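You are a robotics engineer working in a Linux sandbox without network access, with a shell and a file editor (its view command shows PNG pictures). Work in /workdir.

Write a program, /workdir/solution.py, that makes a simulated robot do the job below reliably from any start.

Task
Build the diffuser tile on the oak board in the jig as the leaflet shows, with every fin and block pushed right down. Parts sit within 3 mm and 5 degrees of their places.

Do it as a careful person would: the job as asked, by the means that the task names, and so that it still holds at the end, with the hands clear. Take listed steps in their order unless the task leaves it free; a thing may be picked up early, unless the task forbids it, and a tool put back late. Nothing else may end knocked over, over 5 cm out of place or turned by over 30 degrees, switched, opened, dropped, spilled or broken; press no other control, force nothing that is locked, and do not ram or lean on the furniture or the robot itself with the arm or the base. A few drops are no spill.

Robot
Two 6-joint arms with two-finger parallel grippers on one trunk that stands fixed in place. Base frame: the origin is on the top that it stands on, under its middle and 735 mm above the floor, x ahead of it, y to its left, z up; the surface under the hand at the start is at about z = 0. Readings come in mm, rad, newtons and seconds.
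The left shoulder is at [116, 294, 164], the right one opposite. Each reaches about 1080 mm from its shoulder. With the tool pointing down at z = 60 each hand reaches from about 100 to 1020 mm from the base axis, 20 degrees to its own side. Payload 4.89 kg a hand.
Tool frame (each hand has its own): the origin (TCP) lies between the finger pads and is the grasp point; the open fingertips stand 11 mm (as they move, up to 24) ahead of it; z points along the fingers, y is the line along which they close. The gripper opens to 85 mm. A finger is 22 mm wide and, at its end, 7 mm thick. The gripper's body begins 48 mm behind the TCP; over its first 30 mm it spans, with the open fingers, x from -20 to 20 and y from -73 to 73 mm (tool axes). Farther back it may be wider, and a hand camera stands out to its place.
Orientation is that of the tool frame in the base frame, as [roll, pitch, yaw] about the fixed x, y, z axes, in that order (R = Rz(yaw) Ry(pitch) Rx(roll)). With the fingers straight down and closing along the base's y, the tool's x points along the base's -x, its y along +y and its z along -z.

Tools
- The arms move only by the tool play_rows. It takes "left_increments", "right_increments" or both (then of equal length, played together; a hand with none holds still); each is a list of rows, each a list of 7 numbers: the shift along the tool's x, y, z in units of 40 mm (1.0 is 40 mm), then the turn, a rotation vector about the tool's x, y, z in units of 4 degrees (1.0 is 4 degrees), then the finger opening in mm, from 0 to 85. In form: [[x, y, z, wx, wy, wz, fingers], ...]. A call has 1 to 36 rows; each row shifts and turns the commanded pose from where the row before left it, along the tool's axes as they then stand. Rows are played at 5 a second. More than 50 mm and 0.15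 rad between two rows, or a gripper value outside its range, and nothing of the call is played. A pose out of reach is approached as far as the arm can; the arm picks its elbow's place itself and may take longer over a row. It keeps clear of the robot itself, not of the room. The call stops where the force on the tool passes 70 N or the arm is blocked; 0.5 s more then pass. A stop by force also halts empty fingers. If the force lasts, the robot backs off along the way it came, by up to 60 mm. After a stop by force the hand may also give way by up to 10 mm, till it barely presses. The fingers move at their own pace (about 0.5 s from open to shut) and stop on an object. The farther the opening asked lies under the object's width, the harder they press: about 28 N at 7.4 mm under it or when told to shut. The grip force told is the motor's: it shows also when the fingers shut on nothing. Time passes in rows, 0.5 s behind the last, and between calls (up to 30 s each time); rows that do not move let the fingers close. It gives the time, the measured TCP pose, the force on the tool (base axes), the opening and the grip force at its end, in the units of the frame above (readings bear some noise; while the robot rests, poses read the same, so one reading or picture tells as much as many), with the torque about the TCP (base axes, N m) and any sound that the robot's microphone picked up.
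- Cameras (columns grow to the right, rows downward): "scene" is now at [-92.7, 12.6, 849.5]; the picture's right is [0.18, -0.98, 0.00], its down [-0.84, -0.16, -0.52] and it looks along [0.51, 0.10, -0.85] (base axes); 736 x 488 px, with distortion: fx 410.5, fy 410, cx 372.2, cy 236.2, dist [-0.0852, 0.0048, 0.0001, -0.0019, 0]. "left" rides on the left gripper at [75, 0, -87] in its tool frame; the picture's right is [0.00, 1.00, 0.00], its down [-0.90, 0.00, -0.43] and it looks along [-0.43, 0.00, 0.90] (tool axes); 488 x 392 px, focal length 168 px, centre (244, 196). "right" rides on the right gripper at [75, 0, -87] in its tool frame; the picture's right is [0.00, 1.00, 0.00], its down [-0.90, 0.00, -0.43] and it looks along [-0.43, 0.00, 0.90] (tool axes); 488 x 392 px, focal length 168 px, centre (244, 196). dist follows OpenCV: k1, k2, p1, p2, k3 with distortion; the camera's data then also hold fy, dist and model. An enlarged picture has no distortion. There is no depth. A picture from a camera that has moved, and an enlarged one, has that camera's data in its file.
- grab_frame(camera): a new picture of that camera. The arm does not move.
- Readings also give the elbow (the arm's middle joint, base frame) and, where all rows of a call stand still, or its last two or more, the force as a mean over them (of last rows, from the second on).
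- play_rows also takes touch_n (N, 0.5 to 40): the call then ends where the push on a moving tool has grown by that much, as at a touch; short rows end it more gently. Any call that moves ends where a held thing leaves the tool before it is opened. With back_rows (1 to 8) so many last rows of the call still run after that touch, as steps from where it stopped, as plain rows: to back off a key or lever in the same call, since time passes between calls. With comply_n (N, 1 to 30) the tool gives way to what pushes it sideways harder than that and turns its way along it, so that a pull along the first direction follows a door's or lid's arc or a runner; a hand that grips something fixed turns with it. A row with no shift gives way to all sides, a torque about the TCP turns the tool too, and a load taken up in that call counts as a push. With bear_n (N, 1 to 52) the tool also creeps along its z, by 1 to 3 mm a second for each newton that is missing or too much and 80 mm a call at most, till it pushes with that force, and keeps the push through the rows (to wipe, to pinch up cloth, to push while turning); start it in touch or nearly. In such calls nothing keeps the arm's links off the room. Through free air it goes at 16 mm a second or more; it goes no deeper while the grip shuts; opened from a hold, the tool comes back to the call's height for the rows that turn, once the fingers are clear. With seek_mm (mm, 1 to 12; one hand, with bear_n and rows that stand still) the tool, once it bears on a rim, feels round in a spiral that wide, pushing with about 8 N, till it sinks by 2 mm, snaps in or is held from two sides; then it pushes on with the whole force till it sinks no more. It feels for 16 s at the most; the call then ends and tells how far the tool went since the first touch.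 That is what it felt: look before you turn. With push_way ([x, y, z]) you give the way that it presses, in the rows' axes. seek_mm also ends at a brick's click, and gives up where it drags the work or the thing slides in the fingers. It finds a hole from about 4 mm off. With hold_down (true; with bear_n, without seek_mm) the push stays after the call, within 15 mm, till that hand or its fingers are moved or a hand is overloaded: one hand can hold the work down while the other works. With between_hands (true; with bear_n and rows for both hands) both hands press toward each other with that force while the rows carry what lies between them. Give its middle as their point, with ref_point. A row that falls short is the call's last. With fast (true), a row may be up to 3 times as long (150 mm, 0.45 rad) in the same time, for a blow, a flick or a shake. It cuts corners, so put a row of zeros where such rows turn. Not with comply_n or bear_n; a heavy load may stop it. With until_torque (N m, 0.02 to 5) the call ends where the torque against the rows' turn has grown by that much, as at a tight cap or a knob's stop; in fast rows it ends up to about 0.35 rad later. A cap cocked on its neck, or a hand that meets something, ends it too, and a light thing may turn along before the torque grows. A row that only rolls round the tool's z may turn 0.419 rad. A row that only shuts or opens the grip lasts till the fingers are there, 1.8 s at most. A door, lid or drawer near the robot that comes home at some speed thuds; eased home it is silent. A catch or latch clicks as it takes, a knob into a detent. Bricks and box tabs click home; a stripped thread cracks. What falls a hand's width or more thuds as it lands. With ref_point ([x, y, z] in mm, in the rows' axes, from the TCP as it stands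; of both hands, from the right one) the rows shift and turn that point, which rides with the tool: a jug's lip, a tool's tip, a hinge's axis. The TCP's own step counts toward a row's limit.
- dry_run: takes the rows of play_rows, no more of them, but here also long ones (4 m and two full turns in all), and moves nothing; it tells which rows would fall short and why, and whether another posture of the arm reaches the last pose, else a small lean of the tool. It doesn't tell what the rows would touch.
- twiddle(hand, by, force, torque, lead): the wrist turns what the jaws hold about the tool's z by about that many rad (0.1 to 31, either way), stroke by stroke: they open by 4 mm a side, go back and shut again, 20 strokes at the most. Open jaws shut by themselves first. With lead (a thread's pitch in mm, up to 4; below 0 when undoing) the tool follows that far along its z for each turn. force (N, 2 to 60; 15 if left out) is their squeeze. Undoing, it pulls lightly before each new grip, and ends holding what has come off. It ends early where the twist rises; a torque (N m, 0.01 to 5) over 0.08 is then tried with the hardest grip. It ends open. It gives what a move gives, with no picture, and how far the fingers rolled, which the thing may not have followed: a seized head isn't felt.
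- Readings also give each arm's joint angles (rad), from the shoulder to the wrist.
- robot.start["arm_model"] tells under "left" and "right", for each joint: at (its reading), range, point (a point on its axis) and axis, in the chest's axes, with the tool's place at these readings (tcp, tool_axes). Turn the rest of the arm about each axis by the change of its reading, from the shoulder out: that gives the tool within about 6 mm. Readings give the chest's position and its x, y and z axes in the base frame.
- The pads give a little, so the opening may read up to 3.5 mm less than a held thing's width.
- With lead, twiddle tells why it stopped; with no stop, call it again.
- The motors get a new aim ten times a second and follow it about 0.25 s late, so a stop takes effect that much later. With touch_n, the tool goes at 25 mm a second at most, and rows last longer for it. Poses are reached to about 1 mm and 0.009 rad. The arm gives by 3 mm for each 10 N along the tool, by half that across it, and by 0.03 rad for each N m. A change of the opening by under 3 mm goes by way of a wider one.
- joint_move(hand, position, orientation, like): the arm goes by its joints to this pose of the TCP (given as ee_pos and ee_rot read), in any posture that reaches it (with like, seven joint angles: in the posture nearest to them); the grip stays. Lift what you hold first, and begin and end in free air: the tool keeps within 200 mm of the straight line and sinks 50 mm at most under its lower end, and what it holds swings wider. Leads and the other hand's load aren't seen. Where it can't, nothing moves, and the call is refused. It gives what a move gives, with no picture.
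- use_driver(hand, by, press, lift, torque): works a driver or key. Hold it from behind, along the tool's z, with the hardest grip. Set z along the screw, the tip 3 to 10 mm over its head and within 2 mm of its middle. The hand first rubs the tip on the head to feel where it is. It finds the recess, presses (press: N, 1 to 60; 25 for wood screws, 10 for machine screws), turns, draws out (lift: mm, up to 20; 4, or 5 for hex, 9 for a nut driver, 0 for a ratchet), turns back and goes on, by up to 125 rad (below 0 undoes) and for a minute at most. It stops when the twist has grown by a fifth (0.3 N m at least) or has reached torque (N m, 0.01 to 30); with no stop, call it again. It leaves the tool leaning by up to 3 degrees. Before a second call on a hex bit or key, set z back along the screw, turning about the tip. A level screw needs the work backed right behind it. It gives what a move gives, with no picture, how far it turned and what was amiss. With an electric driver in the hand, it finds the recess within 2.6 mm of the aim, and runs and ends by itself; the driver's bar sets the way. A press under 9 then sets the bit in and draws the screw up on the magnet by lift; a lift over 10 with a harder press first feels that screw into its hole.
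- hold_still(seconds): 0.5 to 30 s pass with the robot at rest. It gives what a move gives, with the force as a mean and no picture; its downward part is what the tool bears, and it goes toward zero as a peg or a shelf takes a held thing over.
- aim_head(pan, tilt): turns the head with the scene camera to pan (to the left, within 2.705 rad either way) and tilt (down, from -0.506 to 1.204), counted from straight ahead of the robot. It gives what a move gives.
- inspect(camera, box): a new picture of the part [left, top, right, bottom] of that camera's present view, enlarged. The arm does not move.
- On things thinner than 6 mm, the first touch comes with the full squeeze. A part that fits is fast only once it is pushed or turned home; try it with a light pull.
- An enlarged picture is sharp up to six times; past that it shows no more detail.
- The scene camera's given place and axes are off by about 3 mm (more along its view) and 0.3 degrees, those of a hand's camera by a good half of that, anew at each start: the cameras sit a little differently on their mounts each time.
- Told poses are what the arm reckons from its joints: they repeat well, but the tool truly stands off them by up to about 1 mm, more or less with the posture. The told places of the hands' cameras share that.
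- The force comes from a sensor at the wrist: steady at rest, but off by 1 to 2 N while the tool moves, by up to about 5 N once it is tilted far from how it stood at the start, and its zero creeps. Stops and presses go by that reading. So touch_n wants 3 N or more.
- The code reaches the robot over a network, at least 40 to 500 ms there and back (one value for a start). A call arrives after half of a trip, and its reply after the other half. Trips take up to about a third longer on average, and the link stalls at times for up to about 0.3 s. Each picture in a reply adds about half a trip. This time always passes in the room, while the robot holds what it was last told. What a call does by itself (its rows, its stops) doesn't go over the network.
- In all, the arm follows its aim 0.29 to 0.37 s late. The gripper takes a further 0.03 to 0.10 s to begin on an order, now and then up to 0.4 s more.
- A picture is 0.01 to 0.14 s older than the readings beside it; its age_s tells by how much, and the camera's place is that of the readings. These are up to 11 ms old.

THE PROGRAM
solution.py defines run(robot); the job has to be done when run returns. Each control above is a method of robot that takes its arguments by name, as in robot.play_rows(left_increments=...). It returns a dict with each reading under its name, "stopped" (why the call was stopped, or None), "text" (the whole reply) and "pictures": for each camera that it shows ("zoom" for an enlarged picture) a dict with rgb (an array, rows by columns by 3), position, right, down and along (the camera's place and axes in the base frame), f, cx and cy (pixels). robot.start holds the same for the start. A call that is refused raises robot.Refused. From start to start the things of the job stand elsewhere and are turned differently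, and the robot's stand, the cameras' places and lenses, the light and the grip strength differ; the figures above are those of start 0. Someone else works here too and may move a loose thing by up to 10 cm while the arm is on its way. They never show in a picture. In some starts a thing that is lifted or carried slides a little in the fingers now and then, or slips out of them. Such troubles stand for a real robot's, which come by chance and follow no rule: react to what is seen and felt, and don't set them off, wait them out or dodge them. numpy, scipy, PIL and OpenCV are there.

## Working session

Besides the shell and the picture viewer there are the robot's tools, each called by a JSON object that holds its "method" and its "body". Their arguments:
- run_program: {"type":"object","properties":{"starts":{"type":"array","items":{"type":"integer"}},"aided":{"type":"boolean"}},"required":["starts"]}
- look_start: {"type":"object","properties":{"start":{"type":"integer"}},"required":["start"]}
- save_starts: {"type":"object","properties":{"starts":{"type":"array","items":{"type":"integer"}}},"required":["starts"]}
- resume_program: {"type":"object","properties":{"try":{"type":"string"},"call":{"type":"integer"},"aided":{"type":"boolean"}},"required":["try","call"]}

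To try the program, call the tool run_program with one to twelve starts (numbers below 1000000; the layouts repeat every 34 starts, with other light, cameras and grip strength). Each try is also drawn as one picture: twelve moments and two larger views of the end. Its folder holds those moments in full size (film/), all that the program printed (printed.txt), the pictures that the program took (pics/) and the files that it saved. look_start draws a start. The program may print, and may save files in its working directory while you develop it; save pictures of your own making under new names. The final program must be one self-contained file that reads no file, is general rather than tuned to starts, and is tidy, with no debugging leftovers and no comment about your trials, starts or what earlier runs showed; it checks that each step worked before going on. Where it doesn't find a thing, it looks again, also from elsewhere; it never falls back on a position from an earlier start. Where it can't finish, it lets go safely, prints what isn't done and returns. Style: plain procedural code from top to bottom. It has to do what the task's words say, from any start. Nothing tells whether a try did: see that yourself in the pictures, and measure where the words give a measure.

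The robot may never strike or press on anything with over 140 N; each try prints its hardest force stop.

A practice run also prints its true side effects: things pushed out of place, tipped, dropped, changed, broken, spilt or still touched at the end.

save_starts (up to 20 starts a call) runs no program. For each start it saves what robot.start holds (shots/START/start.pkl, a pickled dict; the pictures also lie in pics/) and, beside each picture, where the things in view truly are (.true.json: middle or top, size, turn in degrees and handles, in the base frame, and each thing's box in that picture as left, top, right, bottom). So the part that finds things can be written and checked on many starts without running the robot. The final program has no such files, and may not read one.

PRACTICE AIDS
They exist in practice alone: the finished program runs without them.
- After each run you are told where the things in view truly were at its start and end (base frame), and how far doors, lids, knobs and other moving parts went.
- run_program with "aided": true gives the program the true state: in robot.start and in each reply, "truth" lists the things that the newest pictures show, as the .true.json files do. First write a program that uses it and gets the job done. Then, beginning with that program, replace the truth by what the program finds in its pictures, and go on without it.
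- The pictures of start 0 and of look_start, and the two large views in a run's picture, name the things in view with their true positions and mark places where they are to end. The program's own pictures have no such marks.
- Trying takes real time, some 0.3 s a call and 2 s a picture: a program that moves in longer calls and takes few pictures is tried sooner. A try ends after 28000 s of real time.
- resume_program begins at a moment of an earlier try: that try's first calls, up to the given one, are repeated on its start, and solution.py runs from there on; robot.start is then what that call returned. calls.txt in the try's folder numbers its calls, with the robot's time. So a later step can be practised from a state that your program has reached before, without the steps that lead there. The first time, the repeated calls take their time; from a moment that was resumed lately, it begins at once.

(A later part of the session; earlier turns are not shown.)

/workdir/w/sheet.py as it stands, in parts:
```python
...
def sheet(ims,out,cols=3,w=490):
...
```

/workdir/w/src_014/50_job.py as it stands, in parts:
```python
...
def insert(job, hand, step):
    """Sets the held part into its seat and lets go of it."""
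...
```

{"method": "run_program", "body": {"starts": [238,239,240,241,242,243,244,245,246,247,248,249]}}

```text
start 238: the program ran to its end; ended at 867 s after 394 calls; force stops 0; side effects: none; picture: runs/052_start238/film.png
truly, at the start (base frame, mm): birch fin middle [771.0, 176.0, 29.0], turned 154.0 degrees; walnut fin middle [388.0, 212.0, 26.0], turned -83.0 degrees; birch fin middle [755.0, 144.0, 29.0], turned 154.0 degrees; walnut fin middle [352.0, 208.0, 26.0], turned -83.0 degrees; birch fin middle [739.0, 111.0, 29.0], turned 154.0 degrees; walnut fin middle [317.0, 204.0, 26.0], turned -83.0 degrees; birch fin middle [723.0, 79.0, 29.0], turned 154.0 degrees; walnut fin middle [281.0, 199.0, 26.0], turned -83.0 degrees; medium teal block middle [221.0, 59.0, 23.0], turned -174.0 degrees; short yellow block middle [839.0, 258.0, 13.0], turned 172.0 degrees; tall red block middle [93.0, 92.0, 32.0], turned 149.0 degrees; short yellow block middle [940.0, 16.0, 13.0], turned 172.0 degrees; tall red block middle [301.0, 37.0, 32.0], turned 171.0 degrees; medium teal block middle [140.0, -23.0, 23.0], turned -171.0 degrees; tall red block middle [908.0, 93.0, 32.0], turned -148.0 degrees; medium teal block middle [202.0, 150.0, 23.0], turned 144.0 degrees
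truly, at the end (base frame, mm): birch fin middle [530.0, 146.0, 35.0], turned -180.0 degrees; walnut fin middle [506.0, 75.0, 38.0], turned -90.0 degrees; birch fin middle [530.0, 99.0, 35.0], turned 180.0 degrees; walnut fin middle [460.0, 75.0, 38.0], turned -90.0 degrees; birch fin middle [530.0, 4.0, 35.0], turned 0.0 degrees; walnut fin middle [601.0, 75.0, 38.0], turned -90.0 degrees; birch fin middle [530.0, 51.0, 35.0], turned -180.0 degrees; walnut fin middle [554.0, 75.0, 38.0], turned -90.0 degrees; medium teal block middle [577.0, 28.0, 41.0], turned -180.0 degrees; short yellow block middle [531.0, 28.0, 31.0], turned 180.0 degrees; tall red block middle [531.0, 76.0, 50.0], turned 180.0 degrees; short yellow block middle [483.0, 122.0, 31.0], turned 90.0 degrees; tall red block middle [483.0, 28.0, 50.0], turned -180.0 degrees; medium teal block middle [530.0, 122.0, 41.0], turned 180.0 degrees; tall red block middle [577.0, 122.0, 50.0], turned -180.0 degrees; medium teal block middle [483.0, 75.0, 41.0], turned -180.0 degrees
yellow block of the front row: the fingers met something on the way down
The tile is built.

start 239: the program ran to its end; ended at 1033 s after 440 calls; force stops 0; side effects: none; picture: runs/052_start239/film.png
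truly, at the start (base frame, mm): birch fin middle [825.0, 111.0, 29.0], turned 176.0 degrees; walnut fin middle [427.0, 114.0, 26.0], turned -103.0 degrees; birch fin middle [823.0, 75.0, 29.0], turned 176.0 degrees; walnut fin middle [392.0, 122.0, 26.0], turned -103.0 degrees; birch fin middle [820.0, 39.0, 29.0], turned 176.0 degrees; walnut fin middle [357.0, 130.0, 26.0], turned -103.0 degrees; birch fin middle [817.0, 3.0, 29.0], turned 176.0 degrees; walnut fin middle [321.0, 138.0, 26.0], turned -103.0 degrees; medium teal block middle [258.0, 53.0, 23.0], turned -179.0 degrees; short yellow block middle [837.0, 240.0, 13.0], turned -143.0 degrees; tall red block middle [142.0, 91.0, 32.0], turned 175.0 degrees; short yellow block middle [959.0, 3.0, 13.0], turned 168.0 degrees; tall red block middle [306.0, -11.0, 32.0], turned 163.0 degrees; medium teal block middle [221.0, -12.0, 23.0], turned -169.0 degrees; tall red block middle [995.0, 84.0, 32.0], turned -151.0 degrees; medium teal block middle [233.0, 114.0, 23.0], turned -165.0 degrees
truly, at the end (base frame, mm): birch fin middle [580.0, 145.0, 35.0], turned 180.0 degrees; walnut fin middle [651.0, 75.0, 38.0], turned -90.0 degrees; birch fin middle [580.0, 98.0, 35.0], turned 180.0 degrees; walnut fin middle [604.0, 75.0, 38.0], turned -90.0 degrees; birch fin middle [580.0, 51.0, 35.0], turned 180.0 degrees; walnut fin middle [557.0, 75.0, 38.0], turned 90.0 degrees; birch fin middle [580.0, 4.0, 35.0], turned -180.0 degrees; walnut fin middle [509.0, 75.0, 38.0], turned -90.0 degrees; medium teal block middle [628.0, 27.0, 41.0], turned -180.0 degrees; short yellow block middle [581.0, 27.0, 31.0], turned 180.0 degrees; tall red block middle [580.0, 74.0, 50.0], turned 180.0 degrees; short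 yellow block middle [533.0, 122.0, 31.0], turned 90.0 degrees; tall red block middle [533.0, 27.0, 50.0], turned 180.0 degrees; medium teal block middle [580.0, 122.0, 41.0], turned 180.0 degrees; tall red block middle [627.0, 121.0, 50.0], turned -90.0 degrees; medium teal block middle [533.0, 75.0, 41.0], turned -180.0 degrees
walnut fin 3: the walnut part slipped out of the fingers
walnut fin 3: stopped in row 1 (left hand): the held thing left the tool; the commanded pose is now the measured one
red block of the front row: the red part slipped out of the fingers
The tile is built.

start 240: the program ran to its end; ended at 746 s after 383 calls; force stops 0; side effects: none; picture: runs/052_start240/film.png
truly, at the start (base frame, mm): birch fin middle [783.0, 75.0, 29.0], turned 168.0 degrees; walnut fin middle [387.0, 135.0, 26.0], turned -102.0 degrees; birch fin middle [775.0, 40.0, 29.0], turned 168.0 degrees; walnut fin middle [352.0, 143.0, 26.0], turned -102.0 degrees; birch fin middle [768.0, 4.0, 29.0], turned 168.0 degrees; walnut fin middle [317.0, 150.0, 26.0], turned -102.0 degrees; birch fin middle [761.0, -31.0, 29.0], turned 168.0 degrees; walnut fin middle [282.0, 158.0, 26.0], turned -102.0 degrees; medium teal block middle [321.0, -24.0, 23.0], turned -71.0 degrees; short yellow block middle [894.0, 267.0, 13.0], turned -151.0 degrees; tall red block middle [114.0, 156.0, 32.0], turned 86.0 degrees; short yellow block middle [946.0, 89.0, 13.0], turned -165.0 degrees; tall red block middle [213.0, 31.0, 32.0], turned 68.0 degrees; medium teal block middle [79.0, 86.0, 23.0], turned -137.0 degrees; tall red block middle [947.0, -51.0, 32.0], turned -58.0 degrees; medium teal block middle [192.0, 182.0, 23.0], turned -174.0 degrees
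truly, at the end (base frame, mm): birch fin middle [530.0, 145.0, 35.0], turned -180.0 degrees; walnut fin middle [507.0, 75.0, 38.0], turned -90.0 degrees; birch fin middle [530.0, 98.0, 35.0], turned -180.0 degrees; walnut fin middle [459.0, 75.0, 38.0], turned -90.0 degrees; birch fin middle [530.0, 51.0, 35.0], turned -180.0 degrees; walnut fin middle [601.0, 75.0, 38.0], turned -90.0 degrees; birch fin middle [530.0, 4.0, 35.0], turned -180.0 degrees; walnut fin middle [554.0, 75.0, 38.0], turned -90.0 degrees; medium teal block middle [578.0, 28.0, 41.0], turned -90.0 degrees; short yellow block middle [530.0, 28.0, 31.0], turned 180.0 degrees; tall red block middle [531.0, 74.0, 50.0], turned 90.0 degrees; short yellow block middle [577.0, 75.0, 31.0], turned -90.0 degrees; tall red block middle [483.0, 28.0, 50.0], turned 90.0 degrees; medium teal block middle [531.0, 122.0, 41.0], turned -91.0 degrees; tall red block middle [577.0, 122.0, 50.0], turned -90.0 degrees; medium teal block middle [483.0, 75.0, 41.0], turned -90.0 degrees
The tile is built.

start 241: the program ran to its end; ended at 757 s after 381 calls; force stops 0; side effects: none; picture: runs/052_start241/film.png
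truly, at the start (base frame, mm): birch fin middle [273.0, 284.0, 29.0], turned -110.0 degrees; walnut fin middle [258.0, -127.0, 26.0], turned 19.0 degrees; birch fin middle [307.0, 272.0, 29.0], turned -110.0 degrees; walnut fin middle [270.0, -161.0, 26.0], turned 19.0 degrees; birch fin middle [341.0, 260.0, 29.0], turned -110.0 degrees; walnut fin middle [281.0, -195.0, 26.0], turned 19.0 degrees; birch fin middle [375.0, 248.0, 29.0], turned -110.0 degrees; walnut fin middle [293.0, -229.0, 26.0], turned 19.0 degrees; medium teal block middle [306.0, -310.0, 23.0], turned -68.0 degrees; short yellow block middle [150.0, 283.0, 13.0], turned -91.0 degrees; tall red block middle [265.0, -418.0, 32.0], turned -32.0 degrees; short yellow block middle [292.0, 447.0, 13.0], turned -75.0 degrees; tall red block middle [431.0, -237.0, 32.0], turned -85.0 degrees; medium teal block middle [384.0, -359.0, 23.0], turned -102.0 degrees; tall red block middle [214.0, 468.0, 32.0], turned -163.0 degrees; medium teal block middle [148.0, -259.0, 23.0], turned -62.0 degrees
truly, at the end (base frame, mm): birch fin middle [254.0, 30.0, 35.0], turned -90.0 degrees; walnut fin middle [325.0, 100.0, 38.0], turned 0.0 degrees; birch fin middle [302.0, 30.0, 35.0], turned -90.0 degrees; walnut fin middle [325.0, 53.0, 38.0], turned 0.0 degrees; birch fin middle [349.0, 30.0, 35.0], turned -90.0 degrees; walnut fin middle [325.0, 7.0, 38.0], turned 0.0 degrees; birch fin middle [396.0, 30.0, 35.0], turned -90.0 degrees; walnut fin middle [325.0, -41.0, 38.0], turned 0.0 degrees; medium teal block middle [373.0, 77.0, 41.0], turned 0.0 degrees; short yellow block middle [325.0, 77.0, 31.0], turned 0.0 degrees; tall red block middle [325.0, 30.0, 50.0], turned 0.0 degrees; short yellow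 block middle [278.0, -18.0, 31.0], turned -90.0 degrees; tall red block middle [372.0, -17.0, 50.0], turned -90.0 degrees; medium teal block middle [278.0, 30.0, 41.0], turned -90.0 degrees; tall red block middle [278.0, 77.0, 50.0], turned 180.0 degrees; medium teal block middle [325.0, -17.0, 41.0], turned 0.0 degrees
The tile is built.

start 242: the program ran to its end; ended at 1022 s after 410 calls; force stops 0; side effects: none; picture: runs/052_start242/film.png
truly, at the start (base frame, mm): walnut fin middle [314.0, -122.0, 26.0], turned -10.0 degrees; walnut fin middle [307.0, -158.0, 26.0], turned -10.0 degrees; birch fin middle [267.0, 254.0, 29.0], turned -82.0 degrees; walnut fin middle [301.0, -193.0, 26.0], turned -10.0 degrees; birch fin middle [303.0, 259.0, 29.0], turned -82.0 degrees; walnut fin middle [295.0, -229.0, 26.0], turned -10.0 degrees; medium teal block middle [304.0, -324.0, 23.0], turned -83.0 degrees; short yellow block middle [293.0, 421.0, 13.0], turned -74.0 degrees; tall red block middle [289.0, -394.0, 32.0], turned -62.0 degrees; short yellow block middle [378.0, 407.0, 13.0], turned -105.0 degrees; tall red block middle [377.0, -315.0, 32.0], turned -71.0 degrees; medium teal block middle [366.0, -394.0, 23.0], turned -79.0 degrees; tall red block middle [303.0, 499.0, 32.0], turned 20.0 degrees; medium teal block middle [158.0, -295.0, 23.0], turned -103.0 degrees; leaflet middle [580.0, 245.0, 133.0], turned -77.0 degrees; leaflet middle [566.0, -300.0, 133.0], turned 90.0 degrees
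truly, at the end (base frame, mm): birch fin middle [255.0, 31.0, 35.0], turned -90.0 degrees; walnut fin middle [325.0, 101.0, 38.0], turned 0.0 degrees; birch fin middle [302.0, 30.0, 35.0], turned -90.0 degrees; walnut fin middle [325.0, 54.0, 38.0], turned 0.0 degrees; birch fin middle [349.0, 30.0, 35.0], turned -90.0 degrees; walnut fin middle [325.0, 7.0, 38.0], turned 0.0 degrees; birch fin middle [396.0, 30.0, 35.0], turned -90.0 degrees; walnut fin middle [325.0, -40.0, 38.0], turned 0.0 degrees; medium teal block middle [325.0, -17.0, 41.0], turned 0.0 degrees; short yellow block middle [325.0, 77.0, 31.0], turned -180.0 degrees; tall red block middle [278.0, 78.0, 50.0], turned 0.0 degrees; short yellow block middle [372.0, 30.0, 31.0], turned -90.0 degrees; tall red block middle [372.0, -17.0, 50.0], turned 0.0 degrees; medium teal block middle [373.0, 77.0, 41.0], turned 0.0 degrees; tall red block middle [325.0, 31.0, 50.0], turned -90.0 degrees; medium teal block middle [279.0, 30.0, 41.0], turned 180.0 degrees
yellow block of the front row: the fingers did not close on the yellow part
The tile is built.

start 243: the program ran to its end; ended at 744 s after 397 calls; force stops 0; side effects: none; picture: runs/052_start243/film.png
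truly, at the start (base frame, mm): birch fin middle [773.0, 187.0, 29.0], turned 156.0 degrees; walnut fin middle [387.0, 139.0, 26.0], turned -87.0 degrees; birch fin middle [759.0, 154.0, 29.0], turned 156.0 degrees; walnut fin middle [352.0, 137.0, 26.0], turned -87.0 degrees; birch fin middle [744.0, 121.0, 29.0], turned 156.0 degrees; walnut fin middle [316.0, 135.0, 26.0], turned -87.0 degrees; birch fin middle [730.0, 88.0, 29.0], turned 156.0 degrees; walnut fin middle [280.0, 133.0, 26.0], turned -87.0 degrees; medium teal block middle [194.0, 91.0, 23.0], turned -154.0 degrees; short yellow block middle [892.0, 202.0, 13.0], turned -167.0 degrees; tall red block middle [113.0, 144.0, 32.0], turned -150.0 degrees; short yellow block middle [889.0, -28.0, 13.0], turned 173.0 degrees; tall red block middle [233.0, -14.0, 32.0], turned -143.0 degrees; medium teal block middle [113.0, 42.0, 23.0], turned -175.0 degrees; tall red block middle [988.0, 10.0, 32.0], turned 98.0 degrees; medium teal block middle [306.0, 295.0, 23.0], turned 151.0 degrees
truly, at the end (base frame, mm): birch fin middle [530.0, 145.0, 35.0], turned -180.0 degrees; walnut fin middle [601.0, 75.0, 38.0], turned -90.0 degrees; birch fin middle [530.0, 4.0, 35.0], turned 0.0 degrees; walnut fin middle [554.0, 75.0, 38.0], turned -90.0 degrees; birch fin middle [530.0, 98.0, 35.0], turned 180.0 degrees; walnut fin middle [507.0, 75.0, 38.0], turned -90.0 degrees; birch fin middle [530.0, 51.0, 35.0], turned -180.0 degrees; walnut fin middle [459.0, 75.0, 38.0], turned -90.0 degrees; medium teal block middle [577.0, 28.0, 41.0], turned -180.0 degrees; short yellow block middle [530.0, 28.0, 31.0], turned -180.0 degrees; tall red block middle [530.0, 75.0, 50.0], turned -90.0 degrees; short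 yellow block middle [483.0, 122.0, 31.0], turned 180.0 degrees; tall red block middle [482.0, 27.0, 50.0], turned -90.0 degrees; medium teal block middle [530.0, 121.0, 41.0], turned -90.0 degrees; tall red block middle [577.0, 122.0, 50.0], turned -180.0 degrees; medium teal block middle [483.0, 75.0, 41.0], turned 90.0 degrees
red block of the back row: the fingers did not close on the red part
The tile is built.

start 244: the program ran to its end; ended at 852 s after 386 calls; force stops 0; side effects: none; picture: runs/052_start244/film.png
truly, at the start (base frame, mm): birch fin middle [788.0, 201.0, 29.0], turned 175.0 degrees; walnut fin middle [364.0, 187.0, 26.0], turned -88.0 degrees; birch fin middle [785.0, 165.0, 29.0], turned 175.0 degrees; walnut fin middle [328.0, 185.0, 26.0], turned -88.0 degrees; birch fin middle [782.0, 129.0, 29.0], turned 175.0 degrees; walnut fin middle [292.0, 184.0, 26.0], turned -88.0 degrees; birch fin middle [778.0, 94.0, 29.0], turned 175.0 degrees; walnut fin middle [256.0, 183.0, 26.0], turned -88.0 degrees; medium teal block middle [185.0, -31.0, 23.0], turned 179.0 degrees; short yellow block middle [914.0, 214.0, 13.0], turned 156.0 degrees; tall red block middle [126.0, 151.0, 32.0], turned -140.0 degrees; short yellow block middle [891.0, 31.0, 13.0], turned 174.0 degrees; tall red block middle [277.0, 55.0, 32.0], turned 37.0 degrees; medium teal block middle [151.0, 34.0, 23.0], turned 17.0 degrees; tall red block middle [916.0, 105.0, 32.0], turned 169.0 degrees; medium teal block middle [199.0, 244.0, 23.0], turned -162.0 degrees
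truly, at the end (base frame, mm): birch fin middle [531.0, 145.0, 35.0], turned 180.0 degrees; walnut fin middle [601.0, 75.0, 38.0], turned -90.0 degrees; birch fin middle [531.0, 99.0, 35.0], turned 180.0 degrees; walnut fin middle [554.0, 75.0, 38.0], turned -90.0 degrees; birch fin middle [531.0, 51.0, 35.0], turned 180.0 degrees; walnut fin middle [507.0, 75.0, 38.0], turned -90.0 degrees; birch fin middle [531.0, 4.0, 35.0], turned 180.0 degrees; walnut fin middle [460.0, 75.0, 38.0], turned -90.0 degrees; medium teal block middle [483.0, 75.0, 41.0], turned 180.0 degrees; short yellow block middle [531.0, 28.0, 31.0], turned 180.0 degrees; tall red block middle [530.0, 75.0, 50.0], turned -90.0 degrees; short yellow block middle [483.0, 122.0, 31.0], turned -180.0 degrees; tall red block middle [483.0, 28.0, 50.0], turned 90.0 degrees; medium teal block middle [578.0, 27.0, 41.0], turned 90.0 degrees; tall red block middle [577.0, 122.0, 50.0], turned 90.0 degrees; medium teal block middle [531.0, 122.0, 41.0], turned 179.0 degrees
The tile is built.

start 245: the simulator could not run this start; take another

start 246: the program ran to its end; ended at 799 s after 389 calls; force stops 0; side effects: none; picture: runs/052_start246/film.png
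truly, at the start (base frame, mm): birch fin middle [783.0, 149.0, 29.0], turned 175.0 degrees; walnut fin middle [360.0, 156.0, 26.0], turned -93.0 degrees; birch fin middle [780.0, 113.0, 29.0], turned 175.0 degrees; walnut fin middle [324.0, 157.0, 26.0], turned -93.0 degrees; birch fin middle [777.0, 78.0, 29.0], turned 175.0 degrees; walnut fin middle [289.0, 159.0, 26.0], turned -93.0 degrees; birch fin middle [774.0, 42.0, 29.0], turned 175.0 degrees; walnut fin middle [253.0, 161.0, 26.0], turned -93.0 degrees; medium teal block middle [185.0, 55.0, 23.0], turned -174.0 degrees; short yellow block middle [814.0, 295.0, 13.0], turned -144.0 degrees; tall red block middle [90.0, 97.0, 32.0], turned -66.0 degrees; short yellow block middle [921.0, 141.0, 13.0], turned 164.0 degrees; tall red block middle [255.0, -2.0, 32.0], turned -158.0 degrees; medium teal block middle [98.0, 11.0, 23.0], turned 173.0 degrees; tall red block middle [1006.0, 160.0, 32.0], turned 116.0 degrees; medium teal block middle [172.0, 127.0, 23.0], turned 158.0 degrees
truly, at the end (base frame, mm): birch fin middle [530.0, 145.0, 35.0], turned -180.0 degrees; birch fin middle [530.0, 98.0, 35.0], turned 180.0 degrees; walnut fin middle [459.0, 75.0, 38.0], turned -90.0 degrees; birch fin middle [530.0, 51.0, 35.0], turned -180.0 degrees; walnut fin middle [601.0, 75.0, 38.0], turned -90.0 degrees; birch fin middle [530.0, 4.0, 35.0], turned 180.0 degrees; walnut fin middle [554.0, 75.0, 38.0], turned -90.0 degrees; medium teal block middle [577.0, 28.0, 41.0], turned 180.0 degrees; tall red block middle [530.0, 74.0, 50.0], turned 0.0 degrees; tall red block middle [483.0, 27.0, 50.0], turned 180.0 degrees; medium teal block middle [530.0, 122.0, 41.0], turned -90.0 degrees; tall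 red block middle [577.0, 122.0, 50.0], turned 90.0 degrees; medium teal block middle [483.0, 75.0, 41.0], turned -180.0 degrees; short yellow block middle [577.0, 75.0, 31.0], turned -90.0 degrees; grooved oak board middle [531.0, 75.0, 9.0], turned -180.0 degrees; fin stand middle [779.0, 96.0, 8.0], turned 175.0 degrees
The tile is built.

start 247: the program ran to its end; ended at 843 s after 374 calls; force stops 0; side effects: none; picture: runs/052_start247/film.png
truly, at the start (base frame, mm): birch fin middle [258.0, 224.0, 29.0], turned -82.0 degrees; walnut fin middle [310.0, -121.0, 26.0], turned -10.0 degrees; birch fin middle [294.0, 229.0, 29.0], turned -82.0 degrees; walnut fin middle [304.0, -157.0, 26.0], turned -10.0 degrees; birch fin middle [330.0, 233.0, 29.0], turned -82.0 degrees; walnut fin middle [298.0, -192.0, 26.0], turned -10.0 degrees; birch fin middle [365.0, 238.0, 29.0], turned -82.0 degrees; walnut fin middle [291.0, -227.0, 26.0], turned -10.0 degrees; medium teal block middle [303.0, -298.0, 23.0], turned -138.0 degrees; short yellow block middle [108.0, 269.0, 13.0], turned -110.0 degrees; tall red block middle [300.0, -419.0, 32.0], turned -103.0 degrees; short yellow block middle [348.0, 430.0, 13.0], turned -127.0 degrees; tall red block middle [376.0, -291.0, 32.0], turned 81.0 degrees; medium teal block middle [425.0, -371.0, 23.0], turned -81.0 degrees; tall red block middle [177.0, 268.0, 32.0], turned -89.0 degrees; medium teal block middle [109.0, -223.0, 23.0], turned -98.0 degrees
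truly, at the end (base frame, mm): birch fin middle [255.0, 30.0, 35.0], turned -90.0 degrees; walnut fin middle [325.0, 101.0, 38.0], turned 0.0 degrees; birch fin middle [302.0, 30.0, 35.0], turned -90.0 degrees; walnut fin middle [325.0, 54.0, 38.0], turned 0.0 degrees; birch fin middle [396.0, 30.0, 35.0], turned -90.0 degrees; walnut fin middle [325.0, 7.0, 38.0], turned 0.0 degrees; birch fin middle [349.0, 30.0, 35.0], turned -90.0 degrees; walnut fin middle [325.0, -40.0, 38.0], turned 0.0 degrees; medium teal block middle [372.0, 78.0, 41.0], turned -90.0 degrees; short yellow block middle [372.0, 30.0, 31.0], turned -90.0 degrees; tall red block middle [278.0, 77.0, 50.0], turned 0.0 degrees; short yellow block middle [325.0, 77.0, 31.0], turned -180.0 degrees; tall red block middle [326.0, 30.0, 50.0], turned 90.0 degrees; medium teal block middle [326.0, -17.0, 41.0], turned -90.0 degrees; tall red block middle [373.0, -17.0, 50.0], turned -90.0 degrees; medium teal block middle [278.0, 30.0, 41.0], turned 180.0 degrees
The tile is built.

start 248: the program ran to its end; ended at 797 s after 379 calls; force stops 0; side effects: none; picture: runs/052_start248/film.png
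truly, at the start (base frame, mm): birch fin middle [225.0, -292.0, 29.0], turned -18.0 degrees; walnut fin middle [635.0, -213.0, 26.0], turned 90.0 degrees; birch fin middle [236.0, -258.0, 29.0], turned -18.0 degrees; walnut fin middle [671.0, -213.0, 26.0], turned 90.0 degrees; birch fin middle [247.0, -224.0, 29.0], turned -18.0 degrees; walnut fin middle [707.0, -213.0, 26.0], turned 90.0 degrees; birch fin middle [259.0, -190.0, 29.0], turned -18.0 degrees; walnut fin middle [743.0, -213.0, 26.0], turned 90.0 degrees; medium teal block middle [845.0, -195.0, 23.0], turned -106.0 degrees; short yellow block middle [67.0, -284.0, 13.0], turned 20.0 degrees; tall red block middle [926.0, -226.0, 32.0], turned 31.0 degrees; short yellow block middle [44.0, -103.0, 13.0], turned -1.0 degrees; tall red block middle [792.0, -86.0, 32.0], turned 53.0 degrees; medium teal block middle [926.0, -136.0, 23.0], turned -22.0 degrees; tall red block middle [87.0, -192.0, 32.0], turned -34.0 degrees; medium teal block middle [725.0, -351.0, 23.0], turned 16.0 degrees
truly, at the end (base frame, mm): birch fin middle [470.0, -245.0, 35.0], turned 0.0 degrees; walnut fin middle [400.0, -175.0, 38.0], turned 90.0 degrees; birch fin middle [470.0, -198.0, 35.0], turned 0.0 degrees; walnut fin middle [447.0, -175.0, 38.0], turned 90.0 degrees; birch fin middle [470.0, -151.0, 35.0], turned 0.0 degrees; walnut fin middle [494.0, -175.0, 38.0], turned 90.0 degrees; birch fin middle [470.0, -104.0, 35.0], turned 0.0 degrees; walnut fin middle [541.0, -175.0, 38.0], turned 90.0 degrees; medium teal block middle [517.0, -175.0, 41.0], turned -90.0 degrees; short yellow block middle [518.0, -222.0, 31.0], turned 0.0 degrees; tall red block middle [424.0, -222.0, 50.0], turned 0.0 degrees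; short yellow block middle [423.0, -175.0, 31.0], turned 0.0 degrees; tall red block middle [470.0, -175.0, 50.0], turned 90.0 degrees; medium teal block middle [471.0, -222.0, 41.0], turned 90.0 degrees; tall red block middle [517.0, -127.0, 50.0], turned -89.0 degrees; medium teal block middle [424.0, -128.0, 41.0], turned 90.0 degrees
The tile is built.

start 249: the program ran to its end; ended at 863 s after 408 calls; force stops 0; side effects: none; picture: runs/052_start249/film.png
truly, at the start (base frame, mm): birch fin middle [742.0, 252.0, 29.0], turned -164.0 degrees; walnut fin middle [372.0, 98.0, 26.0], turned -109.0 degrees; birch fin middle [752.0, 217.0, 29.0], turned -164.0 degrees; walnut fin middle [338.0, 110.0, 26.0], turned -109.0 degrees; birch fin middle [763.0, 183.0, 29.0], turned -164.0 degrees; walnut fin middle [304.0, 122.0, 26.0], turned -109.0 degrees; birch fin middle [773.0, 148.0, 29.0], turned -164.0 degrees; walnut fin middle [270.0, 134.0, 26.0], turned -109.0 degrees; medium teal block middle [157.0, 91.0, 23.0], turned 167.0 degrees; short yellow block middle [902.0, 248.0, 13.0], turned 156.0 degrees; tall red block middle [75.0, 89.0, 32.0], turned -175.0 degrees; short yellow block middle [864.0, -11.0, 13.0], turned -164.0 degrees; tall red block middle [236.0, -18.0, 32.0], turned 66.0 degrees; medium teal block middle [137.0, 9.0, 23.0], turned 148.0 degrees; tall red block middle [975.0, 64.0, 32.0], turned -19.0 degrees; medium teal block middle [319.0, 279.0, 23.0], turned 125.0 degrees
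truly, at the end (base frame, mm): birch fin middle [531.0, 145.0, 35.0], turned -180.0 degrees; walnut fin middle [601.0, 75.0, 38.0], turned -90.0 degrees; birch fin middle [530.0, 98.0, 35.0], turned 180.0 degrees; walnut fin middle [554.0, 75.0, 38.0], turned -90.0 degrees; birch fin middle [530.0, 51.0, 35.0], turned 180.0 degrees; walnut fin middle [507.0, 75.0, 38.0], turned -90.0 degrees; birch fin middle [530.0, 4.0, 35.0], turned 180.0 degrees; walnut fin middle [460.0, 75.0, 38.0], turned -90.0 degrees; medium teal block middle [483.0, 75.0, 41.0], turned 180.0 degrees; short yellow block middle [531.0, 27.0, 31.0], turned 180.0 degrees; tall red block middle [531.0, 75.0, 50.0], turned -180.0 degrees; short yellow block middle [484.0, 122.0, 31.0], turned 180.0 degrees; tall red block middle [483.0, 28.0, 50.0], turned 90.0 degrees; medium teal block middle [530.0, 122.0, 41.0], turned -90.0 degrees; tall red block middle [578.0, 122.0, 50.0], turned -90.0 degrees; medium teal block middle [577.0, 28.0, 41.0], turned 90.0 degrees
birch fin 4: the birch part slipped out of the fingers
yellow block of the middle row: the yellow part slipped out of the fingers
The tile is built.
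```

```bash
cd /workdir && ls runs/052_start238 runs/052_start238/film && python3 - <<'EOF'
import cv2,glob
for f in sorted(glob.glob('/workdir/runs/052_start238/film/*'))+['/workdir/runs/052_start238/film.png']:
    im=cv2.imread(f); print(f, None if im is None else im.shape)
EOF
```

```text
runs/052_start238:
calls.txt
film
film.png
pics
printed.txt
solution.py

runs/052_start238/film:
00_0s.png
01_37s.png
02_93s.png
03_123s.png
04_158s.png
05_200s.png
06_278s.png
07_350s.png
08_435s.png
09_539s.png
10_746s.png
11_867s.png
/workdir/runs/052_start238/film/00_0s.png (400, 640, 3)
/workdir/runs/052_start238/film/01_37s.png (400, 640, 3)
/workdir/runs/052_start238/film/02_93s.png (400, 640, 3)
/workdir/runs/052_start238/film/03_123s.png (400, 640, 3)
/workdir/runs/052_start238/film/04_158s.png (400, 640, 3)
/workdir/runs/052_start238/film/05_200s.png (400, 640, 3)
/workdir/runs/052_start238/film/06_278s.png (400, 640, 3)
/workdir/runs/052_start238/film/07_350s.png (400, 640, 3)
/workdir/runs/052_start238/film/08_435s.png (400, 640, 3)
/workdir/runs/052_start238/film/09_539s.png (400, 640, 3)
/workdir/runs/052_start238/film/10_746s.png (400, 640, 3)
/workdir/runs/052_start238/film/11_867s.png (400, 640, 3)
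/workdir/runs/052_start238/film.png (1000, 1280, 3)
```

View /workdir/runs/052_start246/film.png

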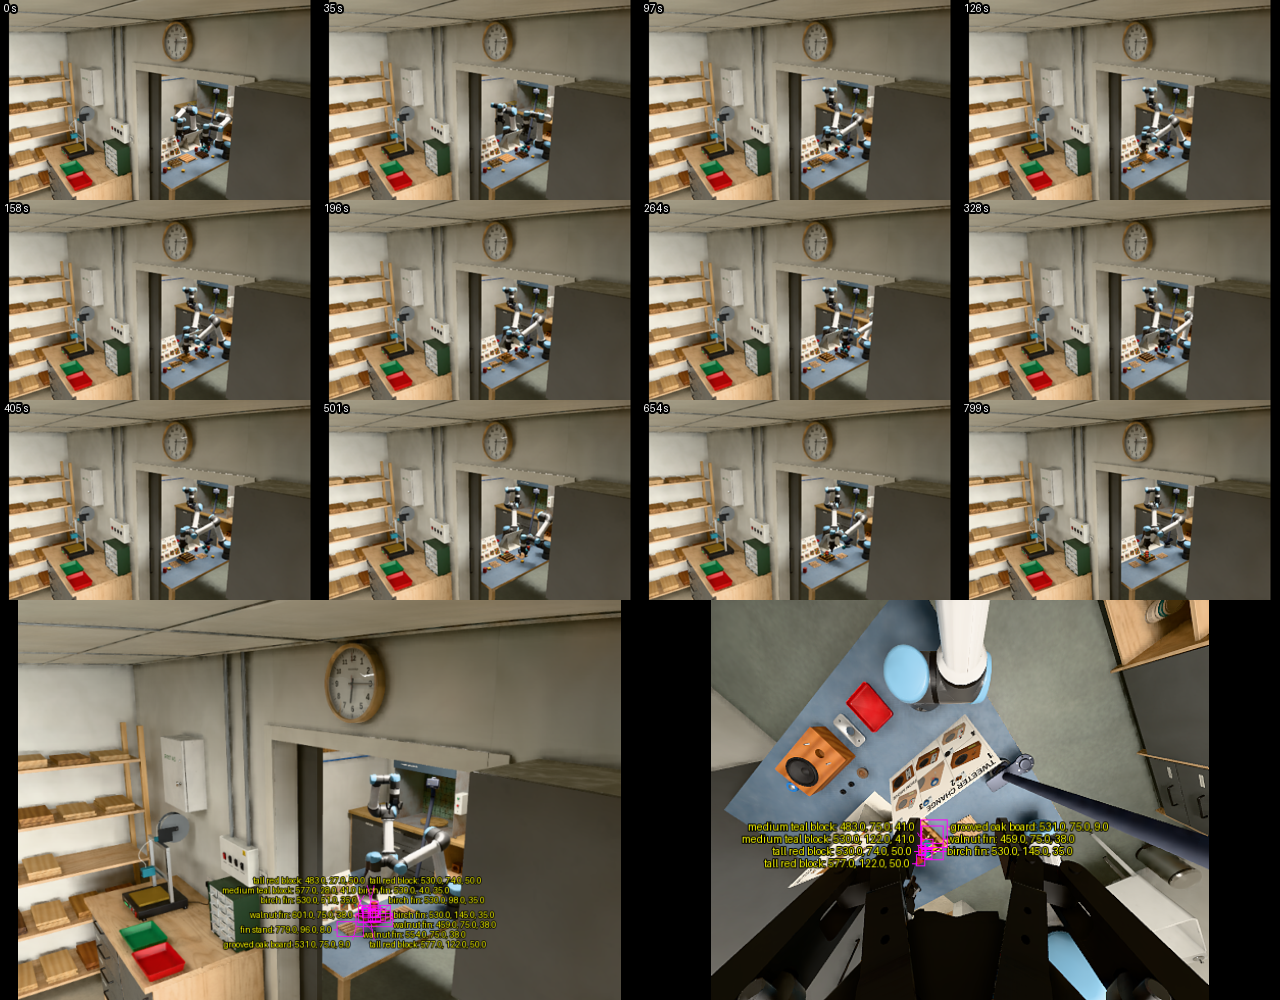

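```bash
cd /workdir && python3 - <<'EOF'
import sys,cv2,glob
sys.path.insert(0,'/workdir/w'); from sheet import sheet
ds=[d for d in sorted(glob.glob('/workdir/runs/052_start*')) if glob.glob(d+'/film.png')]
sheet([(d[-3:],cv2.imread(d+'/film.png')[600:,700:1220]) for d in ds],'/workdir/w/a.png',4,480)
sheet([(d[-3:],cv2.imread(sorted(glob.glob(d+'/film/*'))[-1])) for d in ds],'/workdir/w/b.png',3,640)
for d in ds: print(d, sorted(x.split('/')[-1] for x in glob.glob(d+'/pics/*.png'))[-3:])
EOF
```

```text
/workdir/runs/052_start238 ['394_zoom.png', '413_zoom.png', '426_zoom.png']
/workdir/runs/052_start239 ['470_zoom.png', '472_zoom.png', '474_zoom.png']
/workdir/runs/052_start240 ['378_zoom.png', '400_zoom.png', '412_zoom.png']
/workdir/runs/052_start241 ['379_zoom.png', '396_zoom.png', '411_zoom.png']
/workdir/runs/052_start242 ['412_zoom.png', '430_zoom.png', '442_zoom.png']
/workdir/runs/052_start243 ['394_zoom.png', '412_zoom.png', '425_zoom.png']
/workdir/runs/052_start244 ['385_zoom.png', '404_zoom.png', '416_zoom.png']
/workdir/runs/052_start246 ['414_zoom.png', '416_zoom.png', '419_zoom.png']
/workdir/runs/052_start247 ['371_zoom.png', '384_zoom.png', '402_zoom.png']
/workdir/runs/052_start248 ['380_zoom.png', '392_zoom.png', '409_zoom.png']
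/workdir/runs/052_start249 ['407_zoom.png', '426_zoom.png', '438_zoom.png']
```

View /workdir/w/a.png

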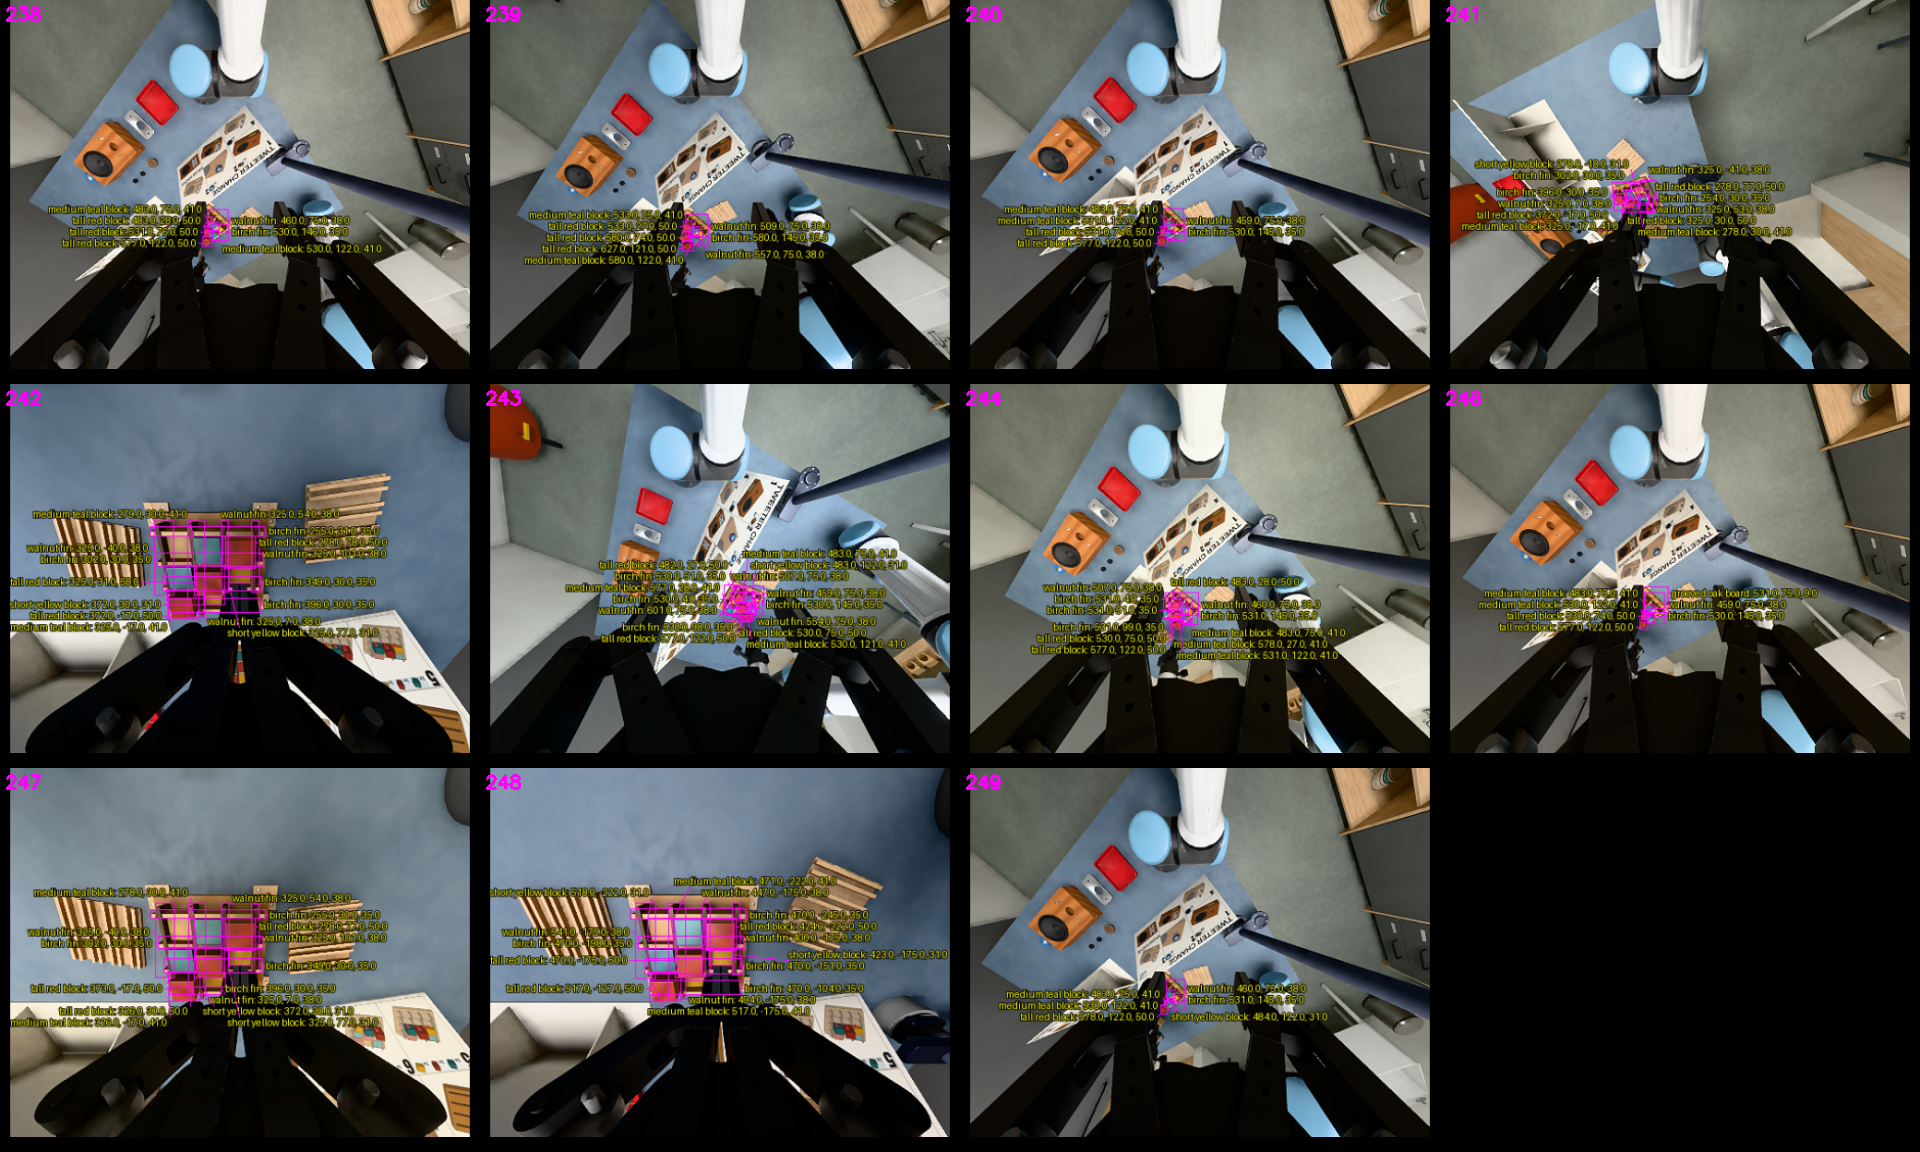

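View /workdir/w/b.png

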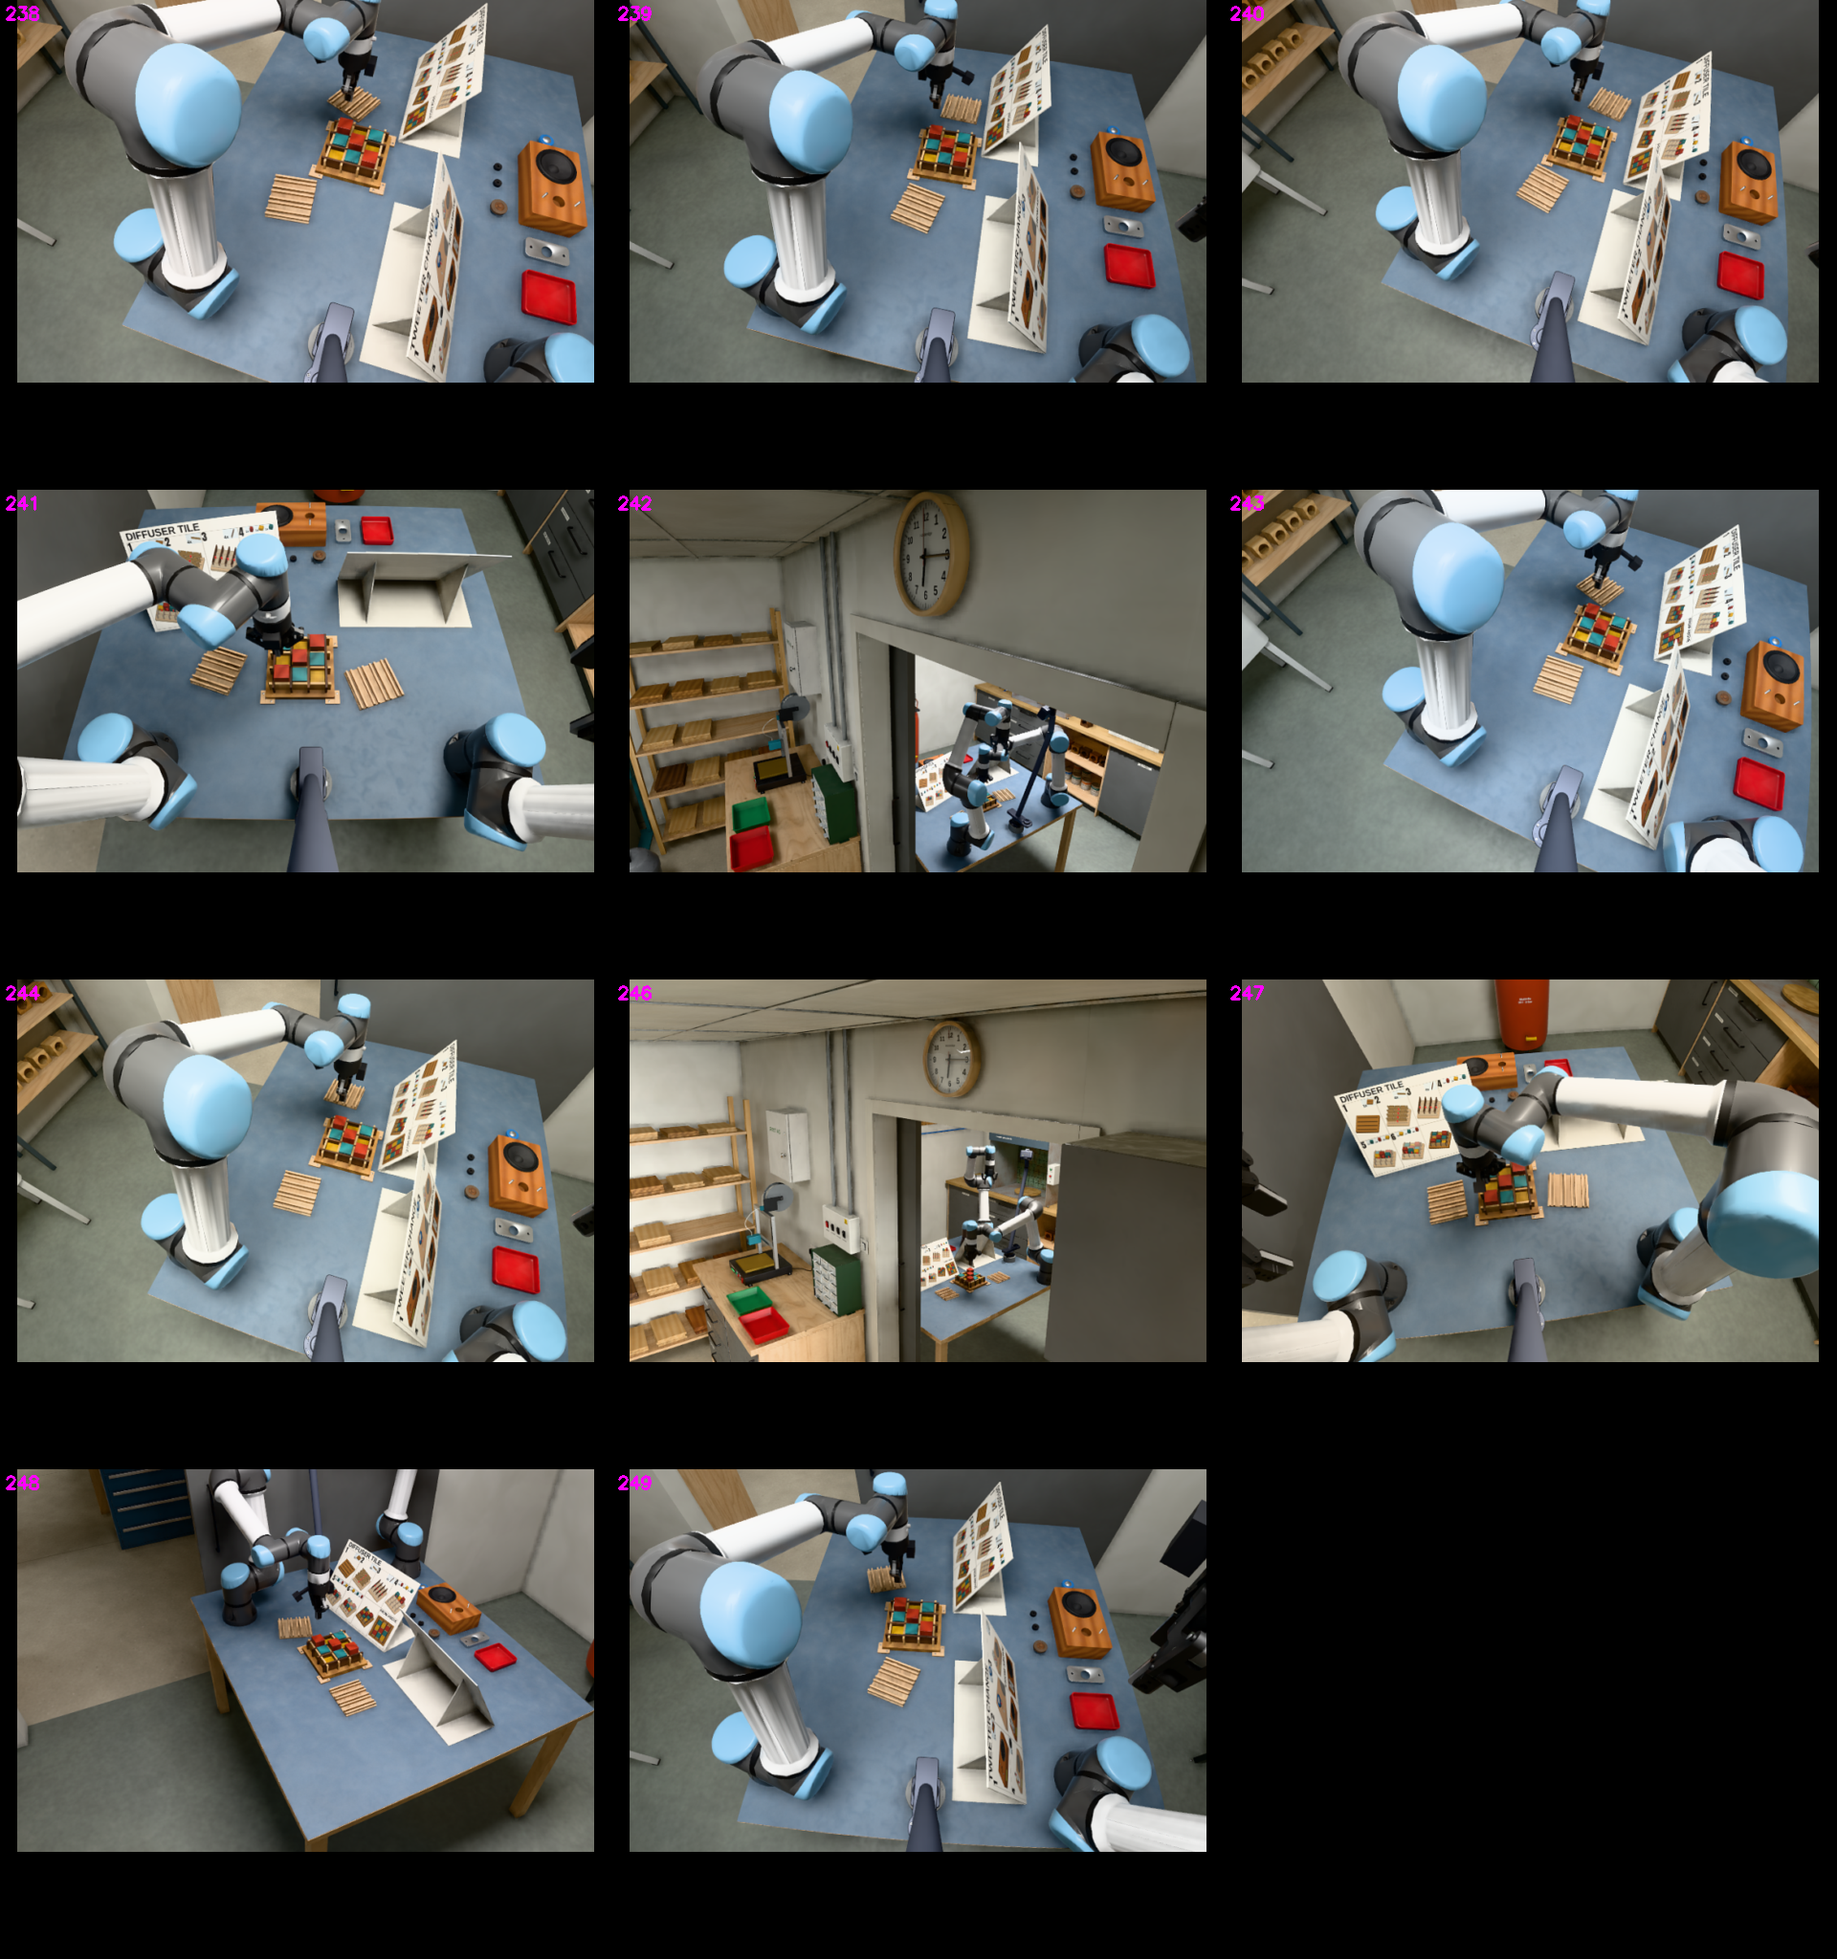

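```bash
cd /workdir && python3 - <<'EOF'
import sys,cv2,glob,numpy as np
sys.path.insert(0,'/workdir/w'); from sheet import sheet
ds=[d for d in sorted(glob.glob('/workdir/runs/052_start*')) if glob.glob(d+'/film.png')]
C={'238':(350,150),'239':(350,165),'240':(370,150),'241':(320,190),'242':(385,320),'243':(375,150),'244':(350,170),'246':(360,315),'247':(285,225),'248':(335,195),'249':(295,165)}
ims=[]
for d in ds:
    fs=sorted(glob.glob(d+'/film/*')); x,y=C[d[-3:]]; r=55 if d[-3:] in('242','246') else 115
    for f in (fs[0],fs[-1]):
        im=cv2.imread(f)[max(y-r,0):y+r,x-r:x+r]; im=cv2.resize(im,(320,320),interpolation=cv2.INTER_CUBIC)
        for k in range(40,320,40): im[k,::4]=255; im[::4,k]=255
        ims.append((d[-3:],im))
sheet(ims,'/workdir/w/a.png',6,320)
fs=sorted(glob.glob('/workdir/runs/052_start246/pics/*.png'))[-12:]
sheet([(f.split('/')[-1][:3],cv2.imread(f)) for f in fs],'/workdir/w/b.png',4,440)
EOF
```

```text
(no output)
```

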